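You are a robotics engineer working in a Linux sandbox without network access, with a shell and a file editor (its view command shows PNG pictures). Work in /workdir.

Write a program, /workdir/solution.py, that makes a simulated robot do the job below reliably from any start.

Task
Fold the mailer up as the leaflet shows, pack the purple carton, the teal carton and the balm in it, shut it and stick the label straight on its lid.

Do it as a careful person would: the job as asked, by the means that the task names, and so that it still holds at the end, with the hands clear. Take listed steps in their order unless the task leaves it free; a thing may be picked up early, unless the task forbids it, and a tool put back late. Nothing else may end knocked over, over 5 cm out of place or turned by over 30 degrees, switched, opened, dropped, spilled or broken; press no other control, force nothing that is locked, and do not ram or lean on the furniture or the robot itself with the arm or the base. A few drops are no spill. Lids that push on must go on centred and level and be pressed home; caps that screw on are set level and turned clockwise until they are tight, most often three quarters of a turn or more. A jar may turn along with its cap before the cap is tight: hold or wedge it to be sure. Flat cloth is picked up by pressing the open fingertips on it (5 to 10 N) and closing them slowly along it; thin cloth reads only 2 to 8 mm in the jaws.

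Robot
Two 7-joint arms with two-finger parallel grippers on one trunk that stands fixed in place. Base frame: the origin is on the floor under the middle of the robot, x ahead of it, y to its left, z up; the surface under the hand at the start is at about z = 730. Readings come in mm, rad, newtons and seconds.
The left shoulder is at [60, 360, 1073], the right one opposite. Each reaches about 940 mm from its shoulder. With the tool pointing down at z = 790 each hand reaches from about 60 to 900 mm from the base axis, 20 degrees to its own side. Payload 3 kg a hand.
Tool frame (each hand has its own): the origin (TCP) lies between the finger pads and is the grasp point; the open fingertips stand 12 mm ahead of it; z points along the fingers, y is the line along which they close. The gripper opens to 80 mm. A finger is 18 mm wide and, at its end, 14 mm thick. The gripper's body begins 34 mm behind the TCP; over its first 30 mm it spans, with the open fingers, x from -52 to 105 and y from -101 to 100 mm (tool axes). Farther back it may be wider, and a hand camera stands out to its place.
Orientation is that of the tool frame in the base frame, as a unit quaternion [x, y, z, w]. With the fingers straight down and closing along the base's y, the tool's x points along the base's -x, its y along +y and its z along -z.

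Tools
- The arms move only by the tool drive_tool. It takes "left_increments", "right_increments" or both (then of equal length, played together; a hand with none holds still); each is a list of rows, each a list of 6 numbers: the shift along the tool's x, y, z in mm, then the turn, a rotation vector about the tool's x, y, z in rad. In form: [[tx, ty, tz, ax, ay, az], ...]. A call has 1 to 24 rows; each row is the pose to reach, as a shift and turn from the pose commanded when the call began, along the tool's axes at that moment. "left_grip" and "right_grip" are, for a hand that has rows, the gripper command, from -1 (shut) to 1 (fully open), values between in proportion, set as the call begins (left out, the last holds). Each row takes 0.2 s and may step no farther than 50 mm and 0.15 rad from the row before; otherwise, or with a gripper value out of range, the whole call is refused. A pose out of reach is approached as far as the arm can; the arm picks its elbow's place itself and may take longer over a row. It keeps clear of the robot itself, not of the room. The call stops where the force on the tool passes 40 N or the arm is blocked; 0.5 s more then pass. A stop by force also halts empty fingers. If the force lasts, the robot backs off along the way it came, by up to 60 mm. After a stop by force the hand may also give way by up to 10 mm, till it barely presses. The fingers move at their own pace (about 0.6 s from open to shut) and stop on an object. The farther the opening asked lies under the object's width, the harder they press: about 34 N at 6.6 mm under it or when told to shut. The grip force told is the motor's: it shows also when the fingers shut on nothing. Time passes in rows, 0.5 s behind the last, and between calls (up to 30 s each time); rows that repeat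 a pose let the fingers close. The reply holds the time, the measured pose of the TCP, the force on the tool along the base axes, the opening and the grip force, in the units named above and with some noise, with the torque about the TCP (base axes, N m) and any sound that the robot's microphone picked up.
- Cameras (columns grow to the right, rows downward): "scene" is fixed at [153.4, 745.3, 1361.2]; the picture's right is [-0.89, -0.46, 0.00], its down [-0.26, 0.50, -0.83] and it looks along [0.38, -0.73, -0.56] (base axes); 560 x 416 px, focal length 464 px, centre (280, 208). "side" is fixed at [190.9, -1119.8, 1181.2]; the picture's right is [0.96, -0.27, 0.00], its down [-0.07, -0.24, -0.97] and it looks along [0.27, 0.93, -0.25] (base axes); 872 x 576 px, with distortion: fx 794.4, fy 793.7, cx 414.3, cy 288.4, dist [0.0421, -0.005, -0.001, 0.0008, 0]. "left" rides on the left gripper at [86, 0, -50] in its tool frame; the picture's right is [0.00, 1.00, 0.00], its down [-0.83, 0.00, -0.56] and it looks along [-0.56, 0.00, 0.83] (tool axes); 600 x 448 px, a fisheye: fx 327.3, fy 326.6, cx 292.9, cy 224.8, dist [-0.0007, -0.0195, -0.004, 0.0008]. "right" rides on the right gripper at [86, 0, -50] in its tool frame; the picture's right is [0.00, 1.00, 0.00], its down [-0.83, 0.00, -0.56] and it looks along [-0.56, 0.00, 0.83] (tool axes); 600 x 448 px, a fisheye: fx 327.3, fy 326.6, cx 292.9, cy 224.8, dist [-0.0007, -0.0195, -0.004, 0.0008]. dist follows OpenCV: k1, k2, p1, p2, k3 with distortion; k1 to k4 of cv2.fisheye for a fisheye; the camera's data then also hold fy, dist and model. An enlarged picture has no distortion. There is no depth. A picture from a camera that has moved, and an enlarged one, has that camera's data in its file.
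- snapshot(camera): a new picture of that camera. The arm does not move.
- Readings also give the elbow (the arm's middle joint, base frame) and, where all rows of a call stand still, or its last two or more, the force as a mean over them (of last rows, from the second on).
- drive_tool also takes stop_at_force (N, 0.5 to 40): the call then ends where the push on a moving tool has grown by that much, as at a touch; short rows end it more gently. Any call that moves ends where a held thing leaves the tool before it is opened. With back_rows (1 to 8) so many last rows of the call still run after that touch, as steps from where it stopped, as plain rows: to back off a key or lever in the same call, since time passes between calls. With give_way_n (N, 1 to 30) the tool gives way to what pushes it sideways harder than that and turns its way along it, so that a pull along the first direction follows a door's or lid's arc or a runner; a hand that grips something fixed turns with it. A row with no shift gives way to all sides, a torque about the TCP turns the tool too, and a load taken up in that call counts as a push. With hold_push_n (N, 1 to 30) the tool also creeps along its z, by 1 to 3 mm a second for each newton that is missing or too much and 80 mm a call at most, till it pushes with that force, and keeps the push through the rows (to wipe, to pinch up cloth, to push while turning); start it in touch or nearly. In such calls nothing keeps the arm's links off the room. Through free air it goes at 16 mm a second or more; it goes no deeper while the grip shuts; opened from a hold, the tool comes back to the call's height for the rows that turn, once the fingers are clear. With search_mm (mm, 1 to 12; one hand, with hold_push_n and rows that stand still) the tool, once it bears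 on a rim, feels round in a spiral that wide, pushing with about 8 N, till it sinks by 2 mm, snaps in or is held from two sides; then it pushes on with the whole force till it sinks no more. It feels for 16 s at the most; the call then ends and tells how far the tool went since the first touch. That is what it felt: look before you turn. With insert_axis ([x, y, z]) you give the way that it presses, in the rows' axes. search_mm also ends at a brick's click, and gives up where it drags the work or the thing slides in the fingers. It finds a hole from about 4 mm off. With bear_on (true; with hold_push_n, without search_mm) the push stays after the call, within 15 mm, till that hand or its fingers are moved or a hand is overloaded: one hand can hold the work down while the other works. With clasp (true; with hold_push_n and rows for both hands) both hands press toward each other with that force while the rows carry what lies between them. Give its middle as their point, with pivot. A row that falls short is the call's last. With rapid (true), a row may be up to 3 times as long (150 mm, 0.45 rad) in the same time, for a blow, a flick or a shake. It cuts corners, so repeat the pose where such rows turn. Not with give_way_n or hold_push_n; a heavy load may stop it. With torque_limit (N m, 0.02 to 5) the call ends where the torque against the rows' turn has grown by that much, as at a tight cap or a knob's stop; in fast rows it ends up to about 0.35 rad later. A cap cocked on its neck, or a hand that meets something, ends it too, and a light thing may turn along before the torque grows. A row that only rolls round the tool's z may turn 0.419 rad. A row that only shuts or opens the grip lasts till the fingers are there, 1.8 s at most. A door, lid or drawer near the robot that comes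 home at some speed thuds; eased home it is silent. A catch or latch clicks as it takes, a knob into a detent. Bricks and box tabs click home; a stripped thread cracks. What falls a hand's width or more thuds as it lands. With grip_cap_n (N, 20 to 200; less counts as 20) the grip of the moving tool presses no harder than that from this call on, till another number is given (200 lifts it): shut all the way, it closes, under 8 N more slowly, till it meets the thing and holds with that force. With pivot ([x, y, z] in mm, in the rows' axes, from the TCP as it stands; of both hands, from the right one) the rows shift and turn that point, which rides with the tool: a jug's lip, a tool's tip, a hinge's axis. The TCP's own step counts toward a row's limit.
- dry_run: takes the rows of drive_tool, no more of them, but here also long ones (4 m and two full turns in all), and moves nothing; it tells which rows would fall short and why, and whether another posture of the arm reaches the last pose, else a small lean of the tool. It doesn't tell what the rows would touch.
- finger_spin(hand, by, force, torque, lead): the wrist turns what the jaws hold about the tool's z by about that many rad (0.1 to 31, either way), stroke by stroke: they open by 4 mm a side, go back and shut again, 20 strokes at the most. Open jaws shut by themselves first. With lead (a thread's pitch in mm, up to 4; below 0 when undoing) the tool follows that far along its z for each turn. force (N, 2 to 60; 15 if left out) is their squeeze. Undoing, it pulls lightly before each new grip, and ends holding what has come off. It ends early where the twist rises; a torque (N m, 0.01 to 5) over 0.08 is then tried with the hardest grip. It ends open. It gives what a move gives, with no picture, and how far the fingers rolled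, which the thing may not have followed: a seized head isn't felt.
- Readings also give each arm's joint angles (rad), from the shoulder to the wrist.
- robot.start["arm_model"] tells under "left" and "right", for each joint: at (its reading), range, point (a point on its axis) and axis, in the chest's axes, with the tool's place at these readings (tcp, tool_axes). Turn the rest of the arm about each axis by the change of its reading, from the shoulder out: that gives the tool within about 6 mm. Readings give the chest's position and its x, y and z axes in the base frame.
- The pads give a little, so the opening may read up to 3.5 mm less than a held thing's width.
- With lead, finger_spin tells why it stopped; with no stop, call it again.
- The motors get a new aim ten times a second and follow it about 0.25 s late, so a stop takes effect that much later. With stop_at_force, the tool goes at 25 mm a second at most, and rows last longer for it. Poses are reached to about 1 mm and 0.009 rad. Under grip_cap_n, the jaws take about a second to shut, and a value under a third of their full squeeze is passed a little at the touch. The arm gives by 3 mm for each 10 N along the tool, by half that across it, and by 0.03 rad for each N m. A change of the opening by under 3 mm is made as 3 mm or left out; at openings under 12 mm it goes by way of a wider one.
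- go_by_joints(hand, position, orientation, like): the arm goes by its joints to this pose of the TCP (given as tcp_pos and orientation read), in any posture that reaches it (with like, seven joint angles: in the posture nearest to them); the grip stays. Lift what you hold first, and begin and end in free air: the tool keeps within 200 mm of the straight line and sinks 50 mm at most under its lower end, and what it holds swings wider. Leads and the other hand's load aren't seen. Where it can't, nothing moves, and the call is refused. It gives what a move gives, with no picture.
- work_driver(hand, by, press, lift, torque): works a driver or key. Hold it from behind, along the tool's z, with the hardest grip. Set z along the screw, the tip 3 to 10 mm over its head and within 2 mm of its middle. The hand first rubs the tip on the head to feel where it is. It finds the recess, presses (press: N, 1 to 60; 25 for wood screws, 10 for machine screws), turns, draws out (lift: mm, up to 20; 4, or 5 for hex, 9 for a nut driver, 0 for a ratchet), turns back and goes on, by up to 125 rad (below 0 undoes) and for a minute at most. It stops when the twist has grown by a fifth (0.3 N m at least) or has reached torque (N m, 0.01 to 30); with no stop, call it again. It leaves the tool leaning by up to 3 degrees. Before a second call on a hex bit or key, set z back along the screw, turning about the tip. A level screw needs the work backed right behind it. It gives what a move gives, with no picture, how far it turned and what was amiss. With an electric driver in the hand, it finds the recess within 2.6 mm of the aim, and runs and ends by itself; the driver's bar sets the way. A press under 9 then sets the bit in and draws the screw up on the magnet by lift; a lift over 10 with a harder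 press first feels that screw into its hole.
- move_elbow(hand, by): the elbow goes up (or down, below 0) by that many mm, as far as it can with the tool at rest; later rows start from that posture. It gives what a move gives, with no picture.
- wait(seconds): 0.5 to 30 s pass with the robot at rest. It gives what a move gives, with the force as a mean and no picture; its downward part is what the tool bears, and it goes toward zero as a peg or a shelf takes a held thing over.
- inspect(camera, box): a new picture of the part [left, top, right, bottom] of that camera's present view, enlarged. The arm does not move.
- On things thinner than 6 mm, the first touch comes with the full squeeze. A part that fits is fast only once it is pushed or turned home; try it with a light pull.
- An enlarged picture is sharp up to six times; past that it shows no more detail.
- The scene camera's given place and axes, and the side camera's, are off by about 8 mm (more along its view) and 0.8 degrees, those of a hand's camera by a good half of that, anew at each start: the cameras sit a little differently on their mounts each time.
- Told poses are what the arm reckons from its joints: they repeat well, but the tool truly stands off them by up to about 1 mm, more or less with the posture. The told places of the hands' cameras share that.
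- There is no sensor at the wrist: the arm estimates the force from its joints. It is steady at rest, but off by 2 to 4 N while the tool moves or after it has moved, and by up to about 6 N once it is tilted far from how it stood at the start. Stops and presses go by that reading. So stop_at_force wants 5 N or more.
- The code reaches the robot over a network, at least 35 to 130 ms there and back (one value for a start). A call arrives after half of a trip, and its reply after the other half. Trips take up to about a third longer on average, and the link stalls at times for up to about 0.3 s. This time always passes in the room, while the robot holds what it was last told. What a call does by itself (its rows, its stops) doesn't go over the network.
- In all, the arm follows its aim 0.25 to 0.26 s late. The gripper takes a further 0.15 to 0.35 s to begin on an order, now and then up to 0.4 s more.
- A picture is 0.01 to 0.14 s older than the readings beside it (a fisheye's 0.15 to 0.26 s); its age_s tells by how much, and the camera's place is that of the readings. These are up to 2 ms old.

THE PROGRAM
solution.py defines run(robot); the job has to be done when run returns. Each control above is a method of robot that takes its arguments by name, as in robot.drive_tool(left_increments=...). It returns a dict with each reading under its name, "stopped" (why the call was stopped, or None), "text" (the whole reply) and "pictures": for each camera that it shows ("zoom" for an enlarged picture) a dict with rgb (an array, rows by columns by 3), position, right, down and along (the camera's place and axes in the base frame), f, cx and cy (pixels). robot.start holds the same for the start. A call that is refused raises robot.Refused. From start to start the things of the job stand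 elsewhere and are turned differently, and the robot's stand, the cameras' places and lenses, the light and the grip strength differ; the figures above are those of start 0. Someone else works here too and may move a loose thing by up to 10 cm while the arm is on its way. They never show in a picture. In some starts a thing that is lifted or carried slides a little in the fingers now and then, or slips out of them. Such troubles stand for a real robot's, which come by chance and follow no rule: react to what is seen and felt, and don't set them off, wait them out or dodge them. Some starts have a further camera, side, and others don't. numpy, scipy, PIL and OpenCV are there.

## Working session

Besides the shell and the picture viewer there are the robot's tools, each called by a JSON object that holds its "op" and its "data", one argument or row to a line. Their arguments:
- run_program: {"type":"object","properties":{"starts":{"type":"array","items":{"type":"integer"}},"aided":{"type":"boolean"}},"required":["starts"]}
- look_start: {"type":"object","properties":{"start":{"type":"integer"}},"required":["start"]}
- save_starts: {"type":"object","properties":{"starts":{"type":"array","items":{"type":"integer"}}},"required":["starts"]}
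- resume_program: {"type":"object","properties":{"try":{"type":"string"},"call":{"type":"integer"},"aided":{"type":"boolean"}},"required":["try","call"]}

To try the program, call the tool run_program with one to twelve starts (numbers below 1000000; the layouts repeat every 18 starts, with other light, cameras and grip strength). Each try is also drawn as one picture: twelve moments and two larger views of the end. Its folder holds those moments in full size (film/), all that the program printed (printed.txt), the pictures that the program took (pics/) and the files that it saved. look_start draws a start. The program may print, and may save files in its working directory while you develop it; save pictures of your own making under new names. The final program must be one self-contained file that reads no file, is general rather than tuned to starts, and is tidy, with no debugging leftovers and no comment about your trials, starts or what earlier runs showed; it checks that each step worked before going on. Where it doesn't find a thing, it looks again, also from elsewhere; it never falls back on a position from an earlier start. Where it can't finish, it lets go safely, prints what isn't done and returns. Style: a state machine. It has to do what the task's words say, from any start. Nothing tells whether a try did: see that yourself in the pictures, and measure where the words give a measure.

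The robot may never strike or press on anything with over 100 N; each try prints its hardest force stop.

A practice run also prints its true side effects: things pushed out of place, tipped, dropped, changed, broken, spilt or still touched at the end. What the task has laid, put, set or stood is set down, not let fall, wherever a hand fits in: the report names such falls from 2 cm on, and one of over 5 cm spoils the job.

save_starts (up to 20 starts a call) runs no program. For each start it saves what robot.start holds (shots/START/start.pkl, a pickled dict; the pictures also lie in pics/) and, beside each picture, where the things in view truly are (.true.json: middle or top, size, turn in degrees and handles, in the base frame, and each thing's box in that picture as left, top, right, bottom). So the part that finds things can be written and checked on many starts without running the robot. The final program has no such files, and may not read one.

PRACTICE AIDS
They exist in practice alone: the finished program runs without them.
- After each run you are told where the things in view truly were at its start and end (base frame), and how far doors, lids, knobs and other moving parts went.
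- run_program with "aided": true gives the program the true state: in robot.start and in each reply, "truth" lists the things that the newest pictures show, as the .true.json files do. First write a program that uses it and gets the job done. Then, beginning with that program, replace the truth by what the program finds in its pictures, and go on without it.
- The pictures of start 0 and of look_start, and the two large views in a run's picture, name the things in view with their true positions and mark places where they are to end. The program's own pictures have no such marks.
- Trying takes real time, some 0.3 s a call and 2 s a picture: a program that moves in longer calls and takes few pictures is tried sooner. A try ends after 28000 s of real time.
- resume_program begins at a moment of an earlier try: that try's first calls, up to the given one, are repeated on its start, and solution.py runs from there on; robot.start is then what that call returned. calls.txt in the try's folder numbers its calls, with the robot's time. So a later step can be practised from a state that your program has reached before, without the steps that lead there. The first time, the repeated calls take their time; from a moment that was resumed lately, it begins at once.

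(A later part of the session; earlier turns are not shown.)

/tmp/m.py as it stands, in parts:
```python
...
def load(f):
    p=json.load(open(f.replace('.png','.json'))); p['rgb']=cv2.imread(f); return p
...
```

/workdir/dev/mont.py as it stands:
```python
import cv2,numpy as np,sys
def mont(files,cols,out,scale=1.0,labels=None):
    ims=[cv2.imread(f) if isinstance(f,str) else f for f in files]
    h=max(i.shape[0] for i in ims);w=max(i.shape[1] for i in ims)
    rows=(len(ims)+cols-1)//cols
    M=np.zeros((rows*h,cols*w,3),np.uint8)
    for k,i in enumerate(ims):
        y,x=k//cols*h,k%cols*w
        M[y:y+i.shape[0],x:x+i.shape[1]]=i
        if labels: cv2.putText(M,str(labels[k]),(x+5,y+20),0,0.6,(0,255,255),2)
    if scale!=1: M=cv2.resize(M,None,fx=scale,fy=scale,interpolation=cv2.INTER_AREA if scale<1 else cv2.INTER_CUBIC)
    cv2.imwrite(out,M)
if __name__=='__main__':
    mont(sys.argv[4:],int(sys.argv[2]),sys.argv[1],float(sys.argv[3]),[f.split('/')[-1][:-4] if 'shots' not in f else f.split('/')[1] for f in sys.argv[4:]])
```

{"op": "run_program", "data": {
  "starts": [12,13,14,15,16,17],
  "aided": true
}}

```text
start 12: the program ran to its end; ended at 9 s after 12 calls; force stops 0; side effects: none; picture: runs/076_start12/film.png
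truly, at the start (base frame, mm): mailer middle [495.0, 188.0, 731.0], turned -66.0 degrees; purple carton middle [752.0, -180.0, 749.0], turned -146.0 degrees; mailer inside top [498.0, 189.0, 733.0], turned -66.0 degrees; teal carton middle [722.0, -132.0, 749.0], turned -148.0 degrees; balm middle [693.0, -84.0, 747.0], turned -151.0 degrees; label middle [419.0, -147.0, 805.0], turned -108.0 degrees; swatch stick middle [624.0, -318.0, 748.0], turned 89.0 degrees; mailer back wall middle [580.0, 225.0, 731.0], turned to -0.0 degrees (shut 90.0, open 0.0); label feeder middle [455.0, -159.0, 767.0], turned -108.0 degrees; swatch stick middle [658.0, -318.0, 748.0], turned 90.0 degrees; mailer front wall middle [410.0, 150.0, 731.0], turned to 0.0 degrees (shut 90.0, open 0.0); mailer left outer wall middle [442.0, 307.0, 731.0], turned to 0.0 degrees (shut 90.0, open 0.0); swatch stick middle [691.0, -318.0, 748.0], turned 91.0 degrees; mailer left back ear middle [529.0, 337.0, 731.0], turned to 0.0 degrees (shut 90.0, open 0.0); mailer left front ear middle [361.0, 263.0, 731.0], turned to -0.0 degrees (shut 90.0, open 0.0); mailer right outer wall middle [547.0, 69.0, 731.0], turned to 0.0 degrees (shut 90.0, open 0.0)
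truly, at the end (base frame, mm): mailer middle [495.0, 188.0, 731.0], turned -66.0 degrees; purple carton middle [752.0, -180.0, 749.0], turned -146.0 degrees; mailer inside top [498.0, 189.0, 733.0], turned -66.0 degrees; teal carton middle [722.0, -132.0, 749.0], turned -148.0 degrees; balm middle [693.0, -84.0, 747.0], turned -151.0 degrees; label middle [419.0, -147.0, 805.0], turned -108.0 degrees; label feeder middle [455.0, -159.0, 767.0], turned -108.0 degrees; swatch stick middle [624.0, -318.0, 748.0], turned 89.0 degrees; swatch stick middle [658.0, -318.0, 748.0], turned 90.0 degrees; goods board middle [722.0, -132.0, 733.0], turned -148.0 degrees; swatch stick middle [691.0, -318.0, 748.0], turned 91.0 degrees; mailer left back ear middle [529.0, 337.0, 731.0], turned to 0.0 degrees (shut 90.0, open 0.0); mailer right inner wall middle [575.0, 5.0, 731.0], turned to 0.0 degrees (shut 90.0, open 0.0); mailer back wall middle [580.0, 225.0, 731.0], turned to -0.0 degrees (shut 90.0, open 0.0); mailer left lid wing middle [620.0, 364.0, 731.0], turned to 0.0 degrees (shut 90.0, open 0.0); swatch stick middle [729.0, -318.0, 748.0], turned 89.0 degrees
truly, parts that move: mailer back wall turns from 90 (shut) to 0 (open) degrees: -0 at the start, -0 to -0 on the way, -0 at the end; mailer front wall turns from 90 (shut) to 0 (open) degrees: 0 at the start, 0 to 0 on the way, 0 at the end; mailer left outer wall turns from 90 (shut) to 0 (open) degrees: 0 at the start, 0 to 0 on the way, 0 at the end; mailer left back ear turns from 90 (shut) to 0 (open) degrees: 0 at the start, 0 to 0 on the way, 0 at the end; mailer left front ear turns from 90 (shut) to 0 (open) degrees: -0 at the start, -0 to -0 on the way, -0 at the end; mailer right outer wall turns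 from 90 (shut) to 0 (open) degrees: 0 at the start, 0 to 0 on the way, 0 at the end; mailer left wall top turns from 90 (shut) to 0 (open) degrees: 0 at the start, 0 to 0 on the way, 0 at the end; mailer left inner wall turns from 90 (shut) to 0 (open) degrees: 0 at the start, 0 to 0 on the way, 0 at the end

start 13: the program ran to its end; ended at 9 s after 12 calls; force stops 0; side effects: none; picture: runs/076_start13/film.png
truly, at the start (base frame, mm): mailer middle [452.0, 232.0, 732.0], turned -106.0 degrees; purple carton middle [698.0, -30.0, 749.0], turned -73.0 degrees; mailer inside top [455.0, 231.0, 733.0], turned -106.0 degrees; teal carton middle [643.0, -45.0, 749.0], turned -75.0 degrees; balm middle [589.0, -60.0, 747.0], turned -78.0 degrees; label middle [372.0, -163.0, 805.0], turned -82.0 degrees; goods board middle [643.0, -45.0, 733.0], turned -75.0 degrees; label feeder middle [410.0, -158.0, 767.0], turned -82.0 degrees; swatch stick middle [608.0, -318.0, 748.0], turned 90.0 degrees; swatch stick middle [574.0, -318.0, 748.0], turned 89.0 degrees; swatch stick middle [642.0, -318.0, 748.0], turned 91.0 degrees; swatch stick middle [679.0, -318.0, 748.0], turned 89.0 degrees; mailer back wall middle [541.0, 206.0, 732.0], turned to -0.1 degrees (shut 90.0, open 0.0); mailer left outer wall middle [488.0, 357.0, 732.0], turned to 1.0 degrees (shut 90.0, open 0.0); mailer front wall middle [362.0, 258.0, 732.0], turned to -0.0 degrees (shut 90.0, open 0.0); swatch stick middle [713.0, -318.0, 748.0], turned 90.0 degrees
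truly, at the end (base frame, mm): mailer middle [452.0, 232.0, 732.0], turned -106.0 degrees; purple carton middle [698.0, -30.0, 749.0], turned -73.0 degrees; mailer inside top [455.0, 231.0, 733.0], turned -106.0 degrees; teal carton middle [643.0, -45.0, 749.0], turned -75.0 degrees; balm middle [589.0, -60.0, 747.0], turned -78.0 degrees; label middle [372.0, -163.0, 805.0], turned -82.0 degrees; label feeder middle [410.0, -158.0, 767.0], turned -82.0 degrees; swatch stick middle [574.0, -318.0, 748.0], turned 89.0 degrees; swatch stick middle [608.0, -318.0, 748.0], turned 90.0 degrees; swatch stick middle [642.0, -318.0, 748.0], turned 91.0 degrees; goods board middle [643.0, -45.0, 733.0], turned -75.0 degrees; swatch stick middle [679.0, -318.0, 748.0], turned 89.0 degrees; mailer left back ear middle [574.0, 324.0, 732.0], turned to -0.0 degrees (shut 90.0, open 0.0); stick rest middle [660.0, -320.0, 737.0], turned -90.0 degrees; swatch stick middle [713.0, -318.0, 748.0], turned 90.0 degrees; mailer left outer wall middle [488.0, 357.0, 732.0], turned to 1.0 degrees (shut 90.0, open 0.0)
truly, parts that move: mailer back wall turns from 90 (shut) to 0 (open) degrees: -0.1 at the start, -0.1 to -0.1 on the way, -0.1 at the end; mailer left outer wall turns from 90 (shut) to 0 (open) degrees: 1 at the start, 1 to 1 on the way, 1 at the end; mailer front wall turns from 90 (shut) to 0 (open) degrees: -0 at the start, -0 to -0 on the way, -0 at the end; mailer left front ear turns from 90 (shut) to 0 (open) degrees: -0 at the start, -0 to -0 on the way, -0 at the end; mailer right front ear turns from 90 (shut) to 0 (open) degrees: 0.1 at the start, 0.1 to 0.1 on the way, 0.1 at the end; mailer right inner wall turns from 90 (shut) to 0 (open) degrees: -0 at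 the start, -0 to -0 on the way, -0 at the end; mailer right outer wall turns from 90 (shut) to 0 (open) degrees: 0.2 at the start, 0.2 to 0.2 on the way, 0.2 at the end; mailer left wall top turns from 90 (shut) to 0 (open) degrees: 1.3 at the start, 1.3 to 1.3 on the way, 1.3 at the end

start 14: the program ran to its end; ended at 9 s after 12 calls; force stops 0; side effects: none; picture: runs/076_start14/film.png
truly, at the start (base frame, mm): mailer middle [461.0, 299.0, 732.0], turned -52.0 degrees; purple carton middle [698.0, -56.0, 749.0], turned -72.0 degrees; mailer inside top [464.0, 301.0, 733.0], turned -52.0 degrees; teal carton middle [643.0, -71.0, 749.0], turned -75.0 degrees; balm middle [589.0, -86.0, 747.0], turned -78.0 degrees; label middle [331.0, -57.0, 805.0], turned -100.0 degrees; swatch stick middle [524.0, -268.0, 748.0], turned 89.0 degrees; swatch stick middle [558.0, -268.0, 748.0], turned 90.0 degrees; swatch stick middle [592.0, -268.0, 748.0], turned 91.0 degrees; label feeder middle [369.0, -64.0, 767.0], turned -100.0 degrees; swatch stick middle [629.0, -268.0, 748.0], turned 89.0 degrees; stick rest middle [610.0, -270.0, 737.0], turned -90.0 degrees; goods board middle [643.0, -71.0, 733.0], turned -75.0 degrees; swatch stick middle [663.0, -268.0, 748.0], turned 90.0 degrees; swatch stick middle [697.0, -268.0, 748.0], turned 91.0 degrees; mailer right outer wall middle [542.0, 197.0, 732.0], turned to 0.0 degrees (shut 90.0, open 0.0)
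truly, at the end (base frame, mm): mailer middle [461.0, 299.0, 732.0], turned -52.0 degrees; purple carton middle [698.0, -56.0, 749.0], turned -72.0 degrees; mailer inside top [464.0, 301.0, 733.0], turned -52.0 degrees; teal carton middle [643.0, -71.0, 749.0], turned -75.0 degrees; balm middle [589.0, -86.0, 747.0], turned -78.0 degrees; label middle [331.0, -57.0, 805.0], turned -100.0 degrees; swatch stick middle [558.0, -268.0, 748.0], turned 90.0 degrees; swatch stick middle [592.0, -268.0, 748.0], turned 91.0 degrees; swatch stick middle [524.0, -268.0, 748.0], turned 89.0 degrees; swatch stick middle [629.0, -268.0, 748.0], turned 89.0 degrees; swatch stick middle [663.0, -268.0, 748.0], turned 90.0 degrees; stick rest middle [610.0, -270.0, 737.0], turned -90.0 degrees; goods board middle [643.0, -71.0, 733.0], turned -75.0 degrees; swatch stick middle [697.0, -268.0, 748.0], turned 91.0 degrees; label feeder middle [369.0, -64.0, 767.0], turned -100.0 degrees; mailer right back ear middle [609.0, 260.0, 732.0], turned to 0.0 degrees (shut 90.0, open 0.0)
truly, parts that move: mailer right outer wall turns from 90 (shut) to 0 (open) degrees: 0 at the start, 0 to 0 on the way, 0 at the end; mailer front wall turns from 90 (shut) to 0 (open) degrees: 0 at the start, 0 to 0 on the way, 0 at the end; mailer left front ear turns from 90 (shut) to 0 (open) degrees: 0 at the start, 0 to 0 on the way, 0 at the end; mailer right front ear turns from 90 (shut) to 0 (open) degrees: 0 at the start, 0 to 0 on the way, 0 at the end; mailer left outer wall turns from 90 (shut) to 0 (open) degrees: 0 at the start, 0 to 0 on the way, 0 at the end; mailer back wall turns from 90 (shut) to 0 (open) degrees: -0 at the start, -0 to -0 on the way, -0 at the end; mailer left wall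 top turns from 90 (shut) to 0 (open) degrees: -0 at the start, -0 to -0 on the way, -0 at the end; mailer right wall top turns from 90 (shut) to 0 (open) degrees: 0 at the start, 0 to 0 on the way, 0 at the end

start 15: the program ran to its end; ended at 12 s after 12 calls; force stops 0; side effects: none; picture: runs/076_start15/film.png
truly, at the start (base frame, mm): mailer middle [534.0, 110.0, 731.0], turned -74.0 degrees; purple carton middle [611.0, -195.0, 749.0], turned 68.0 degrees; mailer inside top [538.0, 111.0, 733.0], turned -74.0 degrees; teal carton middle [663.0, -218.0, 749.0], turned 66.0 degrees; balm middle [714.0, -242.0, 747.0], turned 63.0 degrees; label middle [411.0, -248.0, 805.0], turned -93.0 degrees; label feeder middle [449.0, -250.0, 767.0], turned -93.0 degrees; goods board middle [663.0, -218.0, 733.0], turned 66.0 degrees; swatch stick middle [624.0, -418.0, 748.0], turned 89.0 degrees; swatch stick middle [658.0, -418.0, 748.0], turned 90.0 degrees; swatch stick middle [692.0, -418.0, 748.0], turned 91.0 degrees; mailer front wall middle [445.0, 85.0, 731.0], turned to 0.0 degrees (shut 90.0, open 0.0); swatch stick middle [729.0, -418.0, 748.0], turned 89.0 degrees; stick rest middle [710.0, -420.0, 737.0], turned -90.0 degrees; mailer right inner wall middle [589.0, -82.0, 731.0], turned to 0.0 degrees (shut 90.0, open 0.0); mailer back wall middle [624.0, 135.0, 731.0], turned to -0.0 degrees (shut 90.0, open 0.0)
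truly, at the end (base frame, mm): mailer middle [534.0, 110.0, 731.0], turned -74.0 degrees; purple carton middle [611.0, -195.0, 749.0], turned 68.0 degrees; mailer inside top [538.0, 111.0, 733.0], turned -74.0 degrees; teal carton middle [663.0, -218.0, 749.0], turned 66.0 degrees; balm middle [714.0, -242.0, 747.0], turned 63.0 degrees; label middle [411.0, -248.0, 805.0], turned -93.0 degrees; label feeder middle [449.0, -250.0, 767.0], turned -93.0 degrees; mailer right inner wall middle [589.0, -82.0, 731.0], turned to 0.0 degrees (shut 90.0, open 0.0); goods board middle [663.0, -218.0, 733.0], turned 66.0 degrees; mailer right wall top middle [579.0, -49.0, 731.0], turned to 0.0 degrees (shut 90.0, open 0.0); mailer right outer wall middle [570.0, -15.0, 731.0], turned to 0.0 degrees (shut 90.0, open 0.0); mailer right front ear middle [479.0, -33.0, 731.0], turned to -0.0 degrees (shut 90.0, open 0.0); mailer left back ear middle [589.0, 253.0, 731.0], turned to 0.0 degrees (shut 90.0, open 0.0); mailer left wall top middle [489.0, 269.0, 731.0], turned to 0.0 degrees (shut 90.0, open 0.0); mailer left inner wall middle [480.0, 302.0, 731.0], turned to 0.0 degrees (shut 90.0, open 0.0); pink towel middle [608.0, 435.0, 753.0], its own corners [[664.0, 523.0, 733.0], [552.0, 449.0, 732.0], [489.0, 389.0, 733.0], [775.0, 444.0, 733.0]], 30% lying open
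truly, parts that move: mailer front wall turns from 90 (shut) to 0 (open) degrees: 0 at the start, 0 to 0 on the way, 0 at the end; mailer right inner wall turns from 90 (shut) to 0 (open) degrees: 0 at the start, 0 to 0 on the way, 0 at the end; mailer back wall turns from 90 (shut) to 0 (open) degrees: -0 at the start, -0 to -0 on the way, -0 at the end; mailer left front ear turns from 90 (shut) to 0 (open) degrees: -0 at the start, -0 to -0 on the way, -0 at the end; mailer left wall top turns from 90 (shut) to 0 (open) degrees: 0 at the start, 0 to 0 on the way, 0 at the end; mailer left inner wall turns from 90 (shut) to 0 (open) degrees: 0 at the start, 0 to 0 on the way, 0 at the end; mailer left outer wall turns from 90 (shut) to 0 (open) degrees: 0 at the start, 0 to 0 on the way, 0 at the end; mailer right front ear turns from 90 (shut) to 0 (open) degrees: -0 at the start, -0 to -0 on the way, -0 at the end

start 16: the program ran to its end; ended at 9 s after 12 calls; force stops 0; side effects: none; picture: runs/076_start16/film.png
truly, at the start (base frame, mm): mailer middle [541.0, 50.0, 731.0], turned -76.0 degrees; purple carton middle [751.0, -235.0, 749.0], turned 143.0 degrees; mailer inside top [545.0, 51.0, 733.0], turned -76.0 degrees; teal carton middle [787.0, -191.0, 749.0], turned 141.0 degrees; balm middle [822.0, -147.0, 747.0], turned 138.0 degrees; label middle [527.0, -254.0, 805.0], turned -77.0 degrees; label feeder middle [565.0, -246.0, 767.0], turned -77.0 degrees; mailer front wall middle [452.0, 26.0, 731.0], turned to 0.0 degrees (shut 90.0, open 0.0); mailer left front ear middle [422.0, 145.0, 731.0], turned to -0.0 degrees (shut 90.0, open 0.0); mailer left outer wall middle [509.0, 176.0, 731.0], turned to 0.0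 degrees (shut 90.0, open 0.0); swatch stick middle [674.0, -418.0, 748.0], turned 89.0 degrees; mailer left wall top middle [500.0, 209.0, 731.0], turned to 0.0 degrees (shut 90.0, open 0.0); mailer back wall middle [632.0, 73.0, 731.0], turned to -0.0 degrees (shut 90.0, open 0.0); swatch stick middle [708.0, -418.0, 748.0], turned 90.0 degrees; mailer left inner wall middle [492.0, 242.0, 731.0], turned to 0.0 degrees (shut 90.0, open 0.0); mailer left back ear middle [600.0, 191.0, 731.0], turned to 0.0 degrees (shut 90.0, open 0.0)
truly, at the end (base frame, mm): mailer middle [541.0, 50.0, 731.0], turned -76.0 degrees; purple carton middle [751.0, -235.0, 749.0], turned 143.0 degrees; mailer inside top [545.0, 51.0, 733.0], turned -76.0 degrees; teal carton middle [787.0, -191.0, 749.0], turned 141.0 degrees; balm middle [822.0, -147.0, 747.0], turned 138.0 degrees; label middle [527.0, -254.0, 805.0], turned -77.0 degrees; label feeder middle [565.0, -246.0, 767.0], turned -77.0 degrees; mailer right inner wall middle [591.0, -143.0, 731.0], turned to 0.0 degrees (shut 90.0, open 0.0); mailer right wall top middle [583.0, -110.0, 731.0], turned to 0.0 degrees (shut 90.0, open 0.0); mailer right outer wall middle [574.0, -76.0, 731.0], turned to 0.0 degrees (shut 90.0, open 0.0); mailer right front ear middle [483.0, -92.0, 731.0], turned to -0.0 degrees (shut 90.0, open 0.0); mailer right back ear middle [661.0, -46.0, 731.0], turned to 0.0 degrees (shut 90.0, open 0.0); mailer left inner wall middle [492.0, 242.0, 731.0], turned to 0.0 degrees (shut 90.0, open 0.0); mailer left wall top middle [500.0, 209.0, 731.0], turned to 0.0 degrees (shut 90.0, open 0.0); mailer left back ear middle [600.0, 191.0, 731.0], turned to 0.0 degrees (shut 90.0, open 0.0); pink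 towel middle [658.0, 435.0, 753.0], its own corners [[714.0, 523.0, 733.0], [602.0, 449.0, 732.0], [539.0, 389.0, 733.0], [825.0, 444.0, 733.0]], 30% lying open
truly, parts that move: mailer front wall turns from 90 (shut) to 0 (open) degrees: 0 at the start, 0 to 0 on the way, 0 at the end; mailer left front ear turns from 90 (shut) to 0 (open) degrees: -0 at the start, -0 to -0 on the way, -0 at the end; mailer left outer wall turns from 90 (shut) to 0 (open) degrees: 0 at the start, 0 to 0 on the way, 0 at the end; mailer left wall top turns from 90 (shut) to 0 (open) degrees: 0 at the start, 0 to 0 on the way, 0 at the end; mailer back wall turns from 90 (shut) to 0 (open) degrees: -0 at the start, -0 to -0 on the way, -0 at the end; mailer left inner wall turns from 90 (shut) to 0 (open) degrees: 0 at the start, 0 to 0 on the way, 0 at the end; mailer left back ear turns from 90 (shut) to 0 (open) degrees: 0 at the start, 0 to 0 on the way, 0 at the end; mailer right front ear turns from 90 (shut) to 0 (open) degrees: -0 at the start, -0 to -0 on the way, -0 at the end

start 17: the program ran to its end; ended at 8 s after 12 calls; force stops 0; side effects: none; picture: runs/076_start17/film.png
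truly, at the start (base frame, mm): mailer middle [495.0, 203.0, 732.0], turned -117.0 degrees; purple carton middle [672.0, -160.0, 749.0], turned -152.0 degrees; mailer inside top [498.0, 201.0, 733.0], turned -117.0 degrees; teal carton middle [647.0, -109.0, 749.0], turned -154.0 degrees; balm middle [622.0, -58.0, 747.0], turned -157.0 degrees; label middle [383.0, -168.0, 805.0], turned -62.0 degrees; label feeder middle [417.0, -150.0, 767.0], turned -62.0 degrees; mailer left outer wall middle [554.0, 319.0, 732.0], turned to 0.1 degrees (shut 90.0, open 0.0); mailer left wall top middle [570.0, 350.0, 732.0], turned to 0.8 degrees (shut 90.0, open 0.0); mailer left front ear middle [469.0, 353.0, 732.0], turned to 0.4 degrees (shut 90.0, open 0.0); mailer left inner wall middle [585.0, 380.0, 733.0], turned to 0.7 degrees (shut 90.0, open 0.0); mailer left back ear middle [632.0, 270.0, 732.0], turned to 0.1 degrees (shut 90.0, open 0.0); swatch stick middle [574.0, -318.0, 748.0], turned 89.0 degrees; mailer front wall middle [412.0, 245.0, 732.0], turned to 0.0 degrees (shut 90.0, open 0.0); swatch stick middle [608.0, -318.0, 748.0], turned 90.0 degrees; mailer back wall middle [578.0, 160.0, 732.0], turned to -0.0 degrees (shut 90.0, open 0.0)
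truly, at the end (base frame, mm): mailer middle [495.0, 203.0, 732.0], turned -117.0 degrees; purple carton middle [672.0, -160.0, 749.0], turned -152.0 degrees; mailer inside top [498.0, 201.0, 733.0], turned -117.0 degrees; teal carton middle [647.0, -109.0, 749.0], turned -154.0 degrees; balm middle [622.0, -58.0, 747.0], turned -157.0 degrees; label middle [383.0, -168.0, 805.0], turned -62.0 degrees; label feeder middle [417.0, -150.0, 767.0], turned -62.0 degrees; goods board middle [647.0, -109.0, 733.0], turned -154.0 degrees; swatch stick middle [574.0, -318.0, 748.0], turned 89.0 degrees; swatch stick middle [608.0, -318.0, 748.0], turned 90.0 degrees; swatch stick middle [642.0, -318.0, 748.0], turned 91.0 degrees; swatch stick middle [679.0, -318.0, 748.0], turned 89.0 degrees; mailer left outer wall middle [554.0, 319.0, 732.0], turned to 0.1 degrees (shut 90.0, open 0.0); stick rest middle [660.0, -320.0, 737.0], turned -90.0 degrees; mailer left wall top middle [570.0, 350.0, 732.0], turned to 0.8 degrees (shut 90.0, open 0.0); swatch stick middle [713.0, -318.0, 748.0], turned 90.0 degrees
truly, parts that move: mailer left outer wall turns from 90 (shut) to 0 (open) degrees: 0.1 at the start, 0.1 to 0.1 on the way, 0.1 at the end; mailer left wall top turns from 90 (shut) to 0 (open) degrees: 0.8 at the start, 0.8 to 0.8 on the way, 0.8 at the end; mailer left front ear turns from 90 (shut) to 0 (open) degrees: 0.4 at the start, 0.4 to 0.4 on the way, 0.4 at the end; mailer left inner wall turns from 90 (shut) to 0 (open) degrees: 0.7 at the start, 0.7 to 0.7 on the way, 0.7 at the end; mailer left back ear turns from 90 (shut) to 0 (open) degrees: 0.1 at the start, 0.1 to 0.1 on the way, 0.1 at the end; mailer front wall turns from 90 (shut) to 0 (open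) degrees: 0 at the start, 0 to 0 on the way, 0 at the end; mailer back wall turns from 90 (shut) to 0 (open) degrees: -0 at the start, -0 to -0 on the way, -0 at the end; mailer right front ear turns from 90 (shut) to 0 (open) degrees: 0.5 at the start, 0.5 to 0.5 on the way, 0.5 at the end
```

```bash
cd /workdir && mkdir -p data && for i in $(seq 0 17); do cp runs/07[56]_start$i/survey.pkl data/s$i.pkl; done; python3 - <<'E'
import pickle,sys; sys.path.insert(0,'dev')
from mont import mont
ims=[]
for i in (3,4):
    d=pickle.load(open(f'data/s{i}.pkl','rb')); ims+=[o['pic']['rgb'][:,:,::-1] for o in d]
mont(ims,4,'v/a.png',0.75)
E
```

```text
(no output)
```

View /workdir/v/a.png

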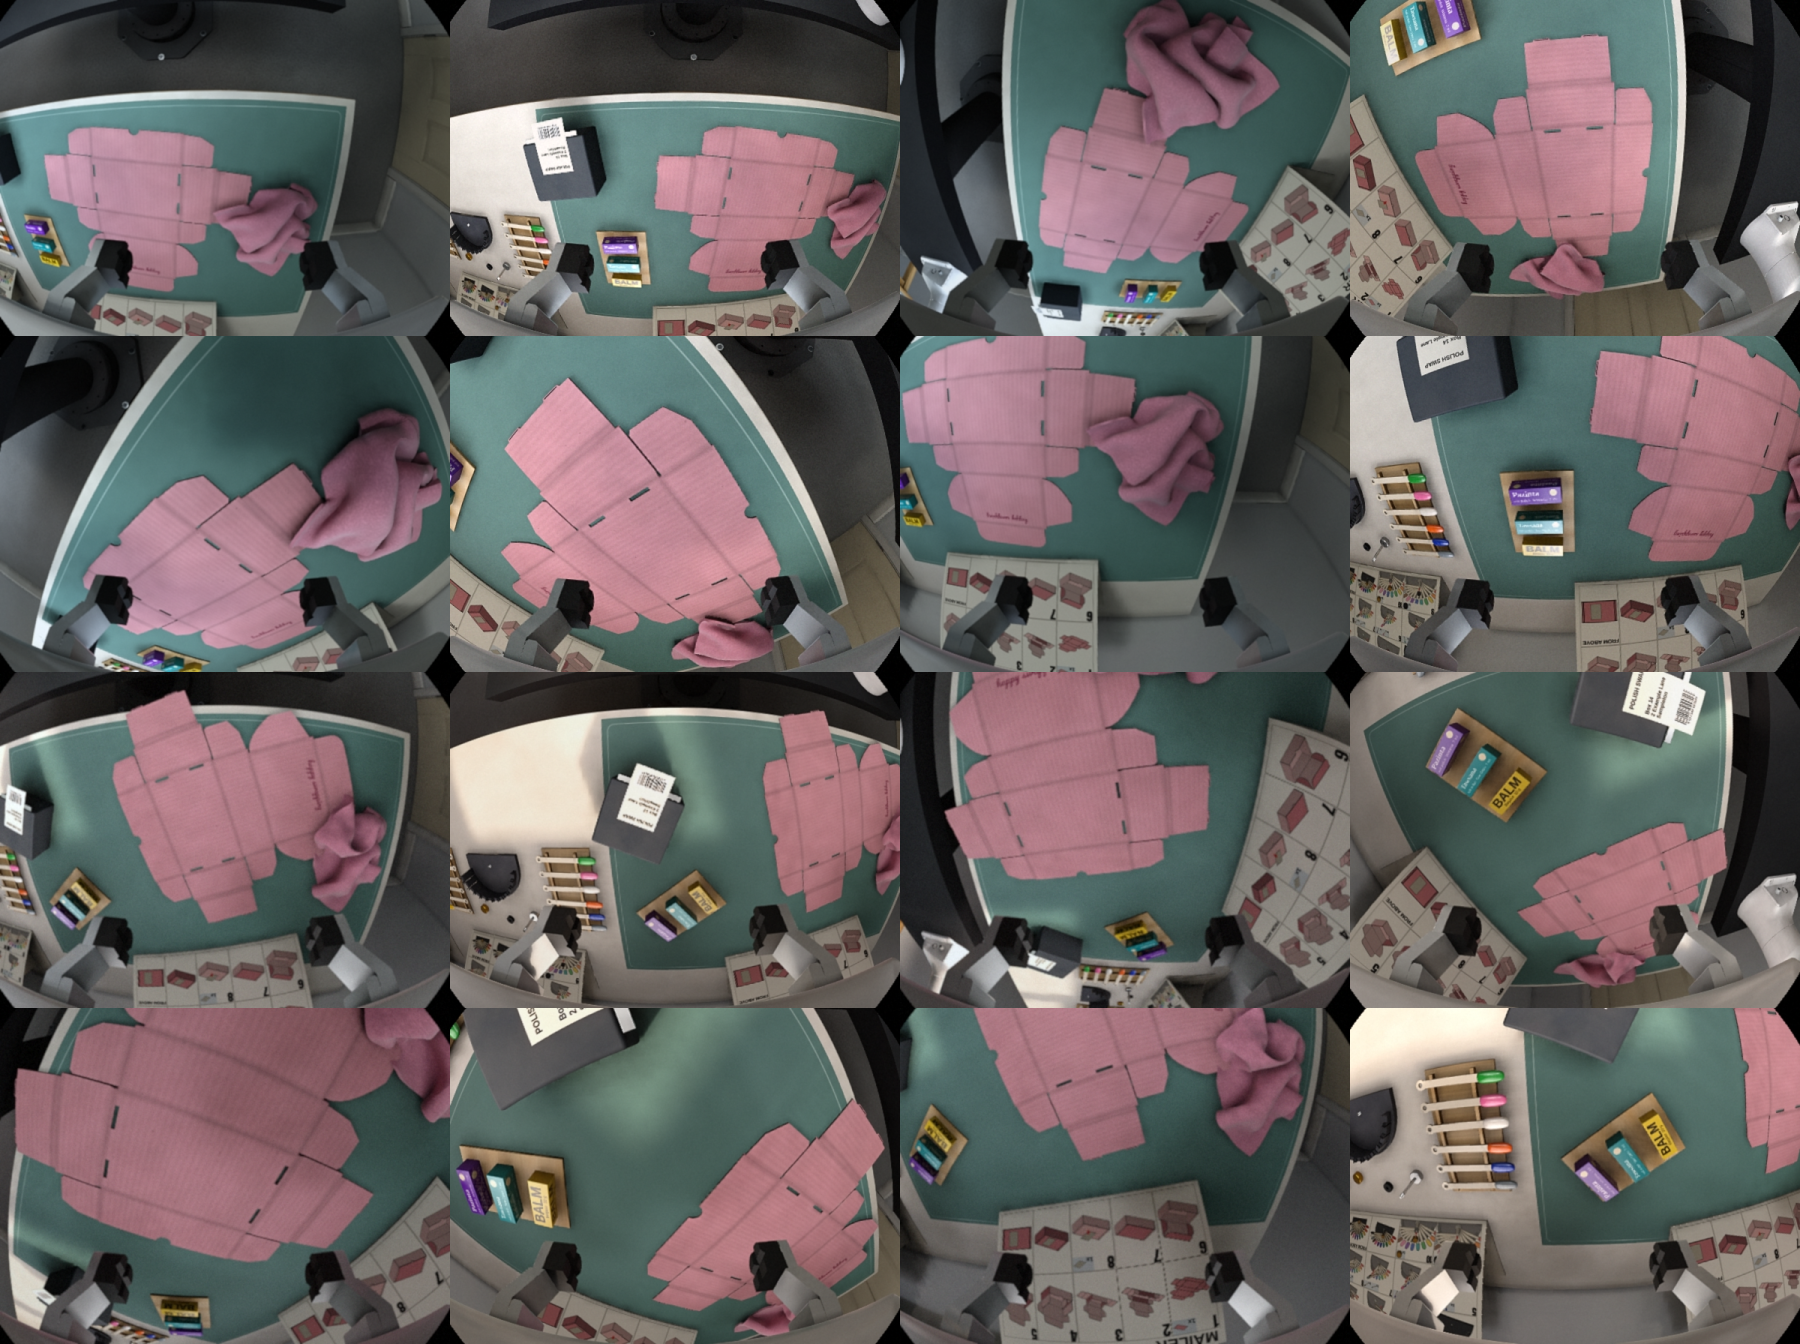

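```bash
cd /workdir; ls; wc -l dev/*; cat dev/base.py
```

```text
data
dev
pics
runs
shots
solution.py
start0
v
   50 dev/arm.py
  156 dev/base.py
   24 dev/cam.py
   79 dev/clear.py
   37 dev/fake.py
    2 dev/l.sh
    5 dev/last.sh
  476 dev/last_exp.py
   11 dev/mk.sh
   14 dev/mont.py
   19 dev/off.py
  227 dev/steps.py
   12 dev/tops.py
 1112 total
import numpy as np, cv2, math, time, re
np.set_printoptions(suppress=True,linewidth=200,formatter={'float_kind':lambda x:'%.1f'%x})
from scipy.spatial.transform import Rotation as Rot

T_0=time.time()
DOWN=np.diag([-1.,1,-1])
def Rz(d): return Rot.from_euler('z',d,degrees=True).as_matrix()
def Ry(d): return Rot.from_euler('y',d,degrees=True).as_matrix()
def Rx(d): return Rot.from_euler('x',d,degrees=True).as_matrix()
def T(p=(0,0,0),R=None):
    m=np.eye(4); m[:3,3]=p
    if R is not None: m[:3,:3]=R
    return m
def tool(R,point,at):
    "pose with tool point `point` at place `at`"
    return T(np.asarray(at,float)-R@np.asarray(point,float),R)
inv=np.linalg.inv
def sind(a): return math.sin(math.radians(a))
def cosd(a): return math.cos(math.radians(a))
def grip(w): return float(np.clip(w/40-1,-1,1))
HANDS=('left','right')
KNOWN=['t','chest position','chest axes']+[h+x for h in HANDS for x in ('_tcp_pos','_orientation','_ft_force','_wrist_torque','_gripper_width','_gripper_force','_joint angles','_elbow'," joints allow a turn about the tool's z of")]
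def print(*a):
    open('log.txt','a').write(' '.join(str(x) for x in a)+'\n')
def between(A,B,t):
    rv=Rot.from_matrix(A[:3,:3].T@B[:3,:3]).as_rotvec()
    return T(A[:3,3]+(B[:3,3]-A[:3,3])*t,A[:3,:3]@Rot.from_rotvec(rv*t).as_matrix())
def apart(A,B):
    return np.linalg.norm(A[:3,3]-B[:3,3]),Rot.from_matrix(A[:3,:3].T@B[:3,:3]).magnitude()
class Bot:
    def __init__(s,robot):
        s.r=robot; s.last=robot.start
        s.cmd={h:s.pose(h) for h in HANDS}
        s.tr={}; s.note(robot.start); s.M=np.eye(4)
    def note(s,r):
        if 'left_tcp_pos' in r: s.last=r
        s.fresh=[t['name'] for t in r.get('truth',[])]
        for t in r.get('truth',[]): s.tr[t['name']]=t
        return r
    def pose(s,h): return T(s.last[h+'_tcp_pos'],Rot.from_quat(s.last[h+'_orientation']).as_matrix())
    def force(s,h): return np.array(s.last[h+'_ft_force'])
    def width(s,h): return s.last[h+'_gripper_width']
    def move(s,left=None,right=None,step=40,turn=0.14,lw=None,rw=None,again=2,**kw):
        paths={h:([p] if isinstance(p,np.ndarray) else list(p)) for h,p in zip(HANDS,(left,right)) if p is not None}
        n=max(len(p) for p in paths.values())
        for p in paths.values(): p+= [p[-1]]*(n-len(p))
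        rows={h:[] for h in paths}; prev={h:s.cmd[h] for h in paths}
        for k in range(n):
            m=1
            for h in paths:
                d,a=apart(prev[h],paths[h][k]); m=max(m,math.ceil(d/step),math.ceil(a/turn))
            for h in paths:
                rows[h]+=[between(prev[h],paths[h][k],j/m) for j in range(1,m+1)]; prev[h]=paths[h][k]
        N=len(next(iter(rows.values()))); i=0; stops=0
        while i<N:
            a=dict(kw)
            for h in rows:
                I=inv(s.cmd[h])
                a[h+'_increments']=[[float(x) for x in list((I@P)[:3,3])+list(Rot.from_matrix((I@P)[:3,:3]).as_rotvec())] for P in rows[h][i:i+24]]
            if lw is not None: a['left_grip']=grip(lw)
            if rw is not None: a['right_grip']=grip(rw)
            before=dict(s.cmd)
            s.note(s.r.drive_tool(**a))
            for h in rows: s.cmd[h]=rows[h][i:i+24][-1]
            for line in s.last['text'].split('\n'):
                if line.split(':')[0] not in KNOWN and 'stops so far' not in line and 'ruth' not in line and 'mean force' not in line: print('  TEXT',line[:200])
            if 'out of reach' in s.last['text']:
                for h in rows:
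                    if apart(s.cmd[h],s.pose(h))[0]>12: s.cmd[h]=s.pose(h)
                raise RuntimeError('reach')
            if s.last['stopped']:
                over='force on the tool passed' in s.last['text']
                for h in (HANDS if over else rows): s.cmd[h]=s.pose(h)
                stops+=1
                if not over or stops>again or 'hold_push_n' in kw: break
                k=i+int(re.search(r'row (\d+)',s.last['text']).group(1))-1
                for h in HANDS:
                    if h not in rows and apart(before[h],s.cmd[h])[0]>2: s.move(**{h:before[h]},step=4,again=0)
                s.move(**{h:rows[h][k] for h in rows},step=3,turn=0.05,again=0,lw=lw,rw=rw,**kw)
                i=k+1
            else: i+=24
        return s.last
    def go(s,h,P,w=None,**kw):
        return s.move(**{h:P,h[0]+'w':w},**kw)
    def setw(s,h,w,**kw): return s.go(h,[s.cmd[h]],w,**kw)
    def settle(s,h,P,n=2,tol=0.3):
        s.go(h,P)
        for _ in range(n):
            Q=s.pose(h); d,a=apart(P,Q)
            if d<tol and a<0.003: break
            s.go(h,P@inv(Q)@s.cmd[h])
        s.cmd[h]=P.copy()
    # practice only
    def trueM(s):
        t=s.tr['mailer']; s.M=T([t['centre'][0],t['centre'][1],730],Rz(t['yaw']+90)); return s.M
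    def angles(s):
        return ' '.join('%s=%.0f'%(''.join(w[0] for w in n.split()[1:]).upper(),s.tr[n]['now']) for n in sorted(s.fresh) if abs(s.tr[n].get('now',0))>1.5)
    def say(s,tag,hands=HANDS):
        I=inv(s.M); t=s.tr.get('mailer',{})
        c=(I@np.append(t.get('centre',[0,0,0]),1))[:3]
        o=f"[{s.last['t']:.0f}/{time.time()-T_0:.0f}] {tag}: {s.angles()} | M {c[0]:.0f},{c[1]:.0f},{c[2]:.0f} {t.get('yaw')} t{t.get('tilt')}"
        for h in hands:
            o+=f" | {h[0].upper()} {np.round((I@s.pose(h))[:3,3]).astype(int)} d{np.round(I[:3,:3]@(s.cmd[h][:3,3]-s.pose(h)[:3,3]),1)} F{np.round(I[:3,:3]@s.force(h)).astype(int)} w{s.width(h):.0f}"
        print(o+(s.check() if hasattr(s,'check') else ''))
    def zoom(s,c,P,size=300):
        pic=s.r.start['pictures'].get(c) if c in('side','scene') and c in s.r.start.get('pictures',{}) else None
        if pic is None:
            if not hasattr(s,'fixed'): s.fixed={}
            if c not in s.fixed or c in HANDS: s.fixed[c]=s.r.snapshot(camera=c)['pictures'][c]
            pic=s.fixed[c]
        W=(s.M@np.append(P,1))[:3]
        uv=project(pic,W); r=size/2*pic['f']/np.linalg.norm(W-pic['position'])
        H,Wd=pic['rgb'].shape[:2]
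        box=[max(0,uv[0]-r),max(0,uv[1]-r*.7),min(Wd-1,uv[0]+r),min(H-1,uv[1]+r*.7)]
        return s.note(s.r.inspect(camera=c,box=[int(x) for x in box]))
    def snap(s,c): return s.note(s.r.snapshot(camera=c))['pictures'][c]
def project(pic,P):
    P=np.asarray(P,float)-np.asarray(pic['position'])
    x,y,z=P@np.asarray(pic['right']),P@np.asarray(pic['down']),P@np.asarray(pic['along'])
    f=pic['f'];fy=pic.get('fy',f);m=pic.get('model')
    if m=='fisheye':
        r=np.hypot(x,y)+1e-9; t=np.arctan2(r,z); k=pic['dist']
        td=t*(1+k[0]*t**2+k[1]*t**4+k[2]*t**6+k[3]*t**8)
        td=np.where(t>1.35,9,td)
        a,b=x/r*td,y/r*td
    else:
        z=np.maximum(z,1e-3)
        a,b=x/z,y/z
        if m:
            k1,k2,p1,p2,k3=pic['dist']; r2=a*a+b*b; s=1+k1*r2+k2*r2*r2+k3*r2**3
            a,b=a*s+2*p1*a*b+p2*(r2+2*a*a),b*s+p1*(r2+2*b*b)+2*p2*a*b
    return np.stack([f*a+pic['cx'],fy*b+pic['cy']],-1)

def ori(yaw,du=0,dv=0): return Ry(du)@Rx(-dv)@Rz(yaw)@DOWN
SIDE={1:'left',-1:'right'}
TIP=np.array([0,0,12.])
def press(b,h,P,depth=6):
    "P: pose at which the fingertips just touch the card"
    sh=np.array([60,360 if h=='left' else -360])-P[:2,3]; sh/=np.linalg.norm(sh)
    b.go(h,T([0,0,6])@P)
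    b.go(h,[P,T([*(sh*depth*0.3),-depth])@P],step=3)
def up(P,z): return T([0,0,z])@P
def both(f): return dict(left=f(1),right=f(-1))
def drag(b,M2):
    M=b.trueM()
    def two(M,z): return dict(left=M@tool(ori(-90),TIP,[0,130,z]),right=M@tool(ori(90),TIP,[0,-130,z]))
    b.move(**two(M,100),lw=40,rw=40)
    b.move(**two(M,10))
    b.move(**two(M,-1),step=3)
    b.move(**two(M2,-1),step=8,turn=0.03); b.say('dragged')
    b.move(**two(M2,100)); M=b.trueM(); print(M[:3,3],b.tr['mailer']['yaw'])
def dry(b,**paths):
    a={}
    for h,p in paths.items():
        I=inv(b.cmd[h]); a[h+'_increments']=[[float(x) for x in list((I@P)[:3,3])+list(Rot.from_matrix((I@P)[:3,:3]).as_rotvec())] for P in p]
    r=b.r.dry_run(**a); return r
```

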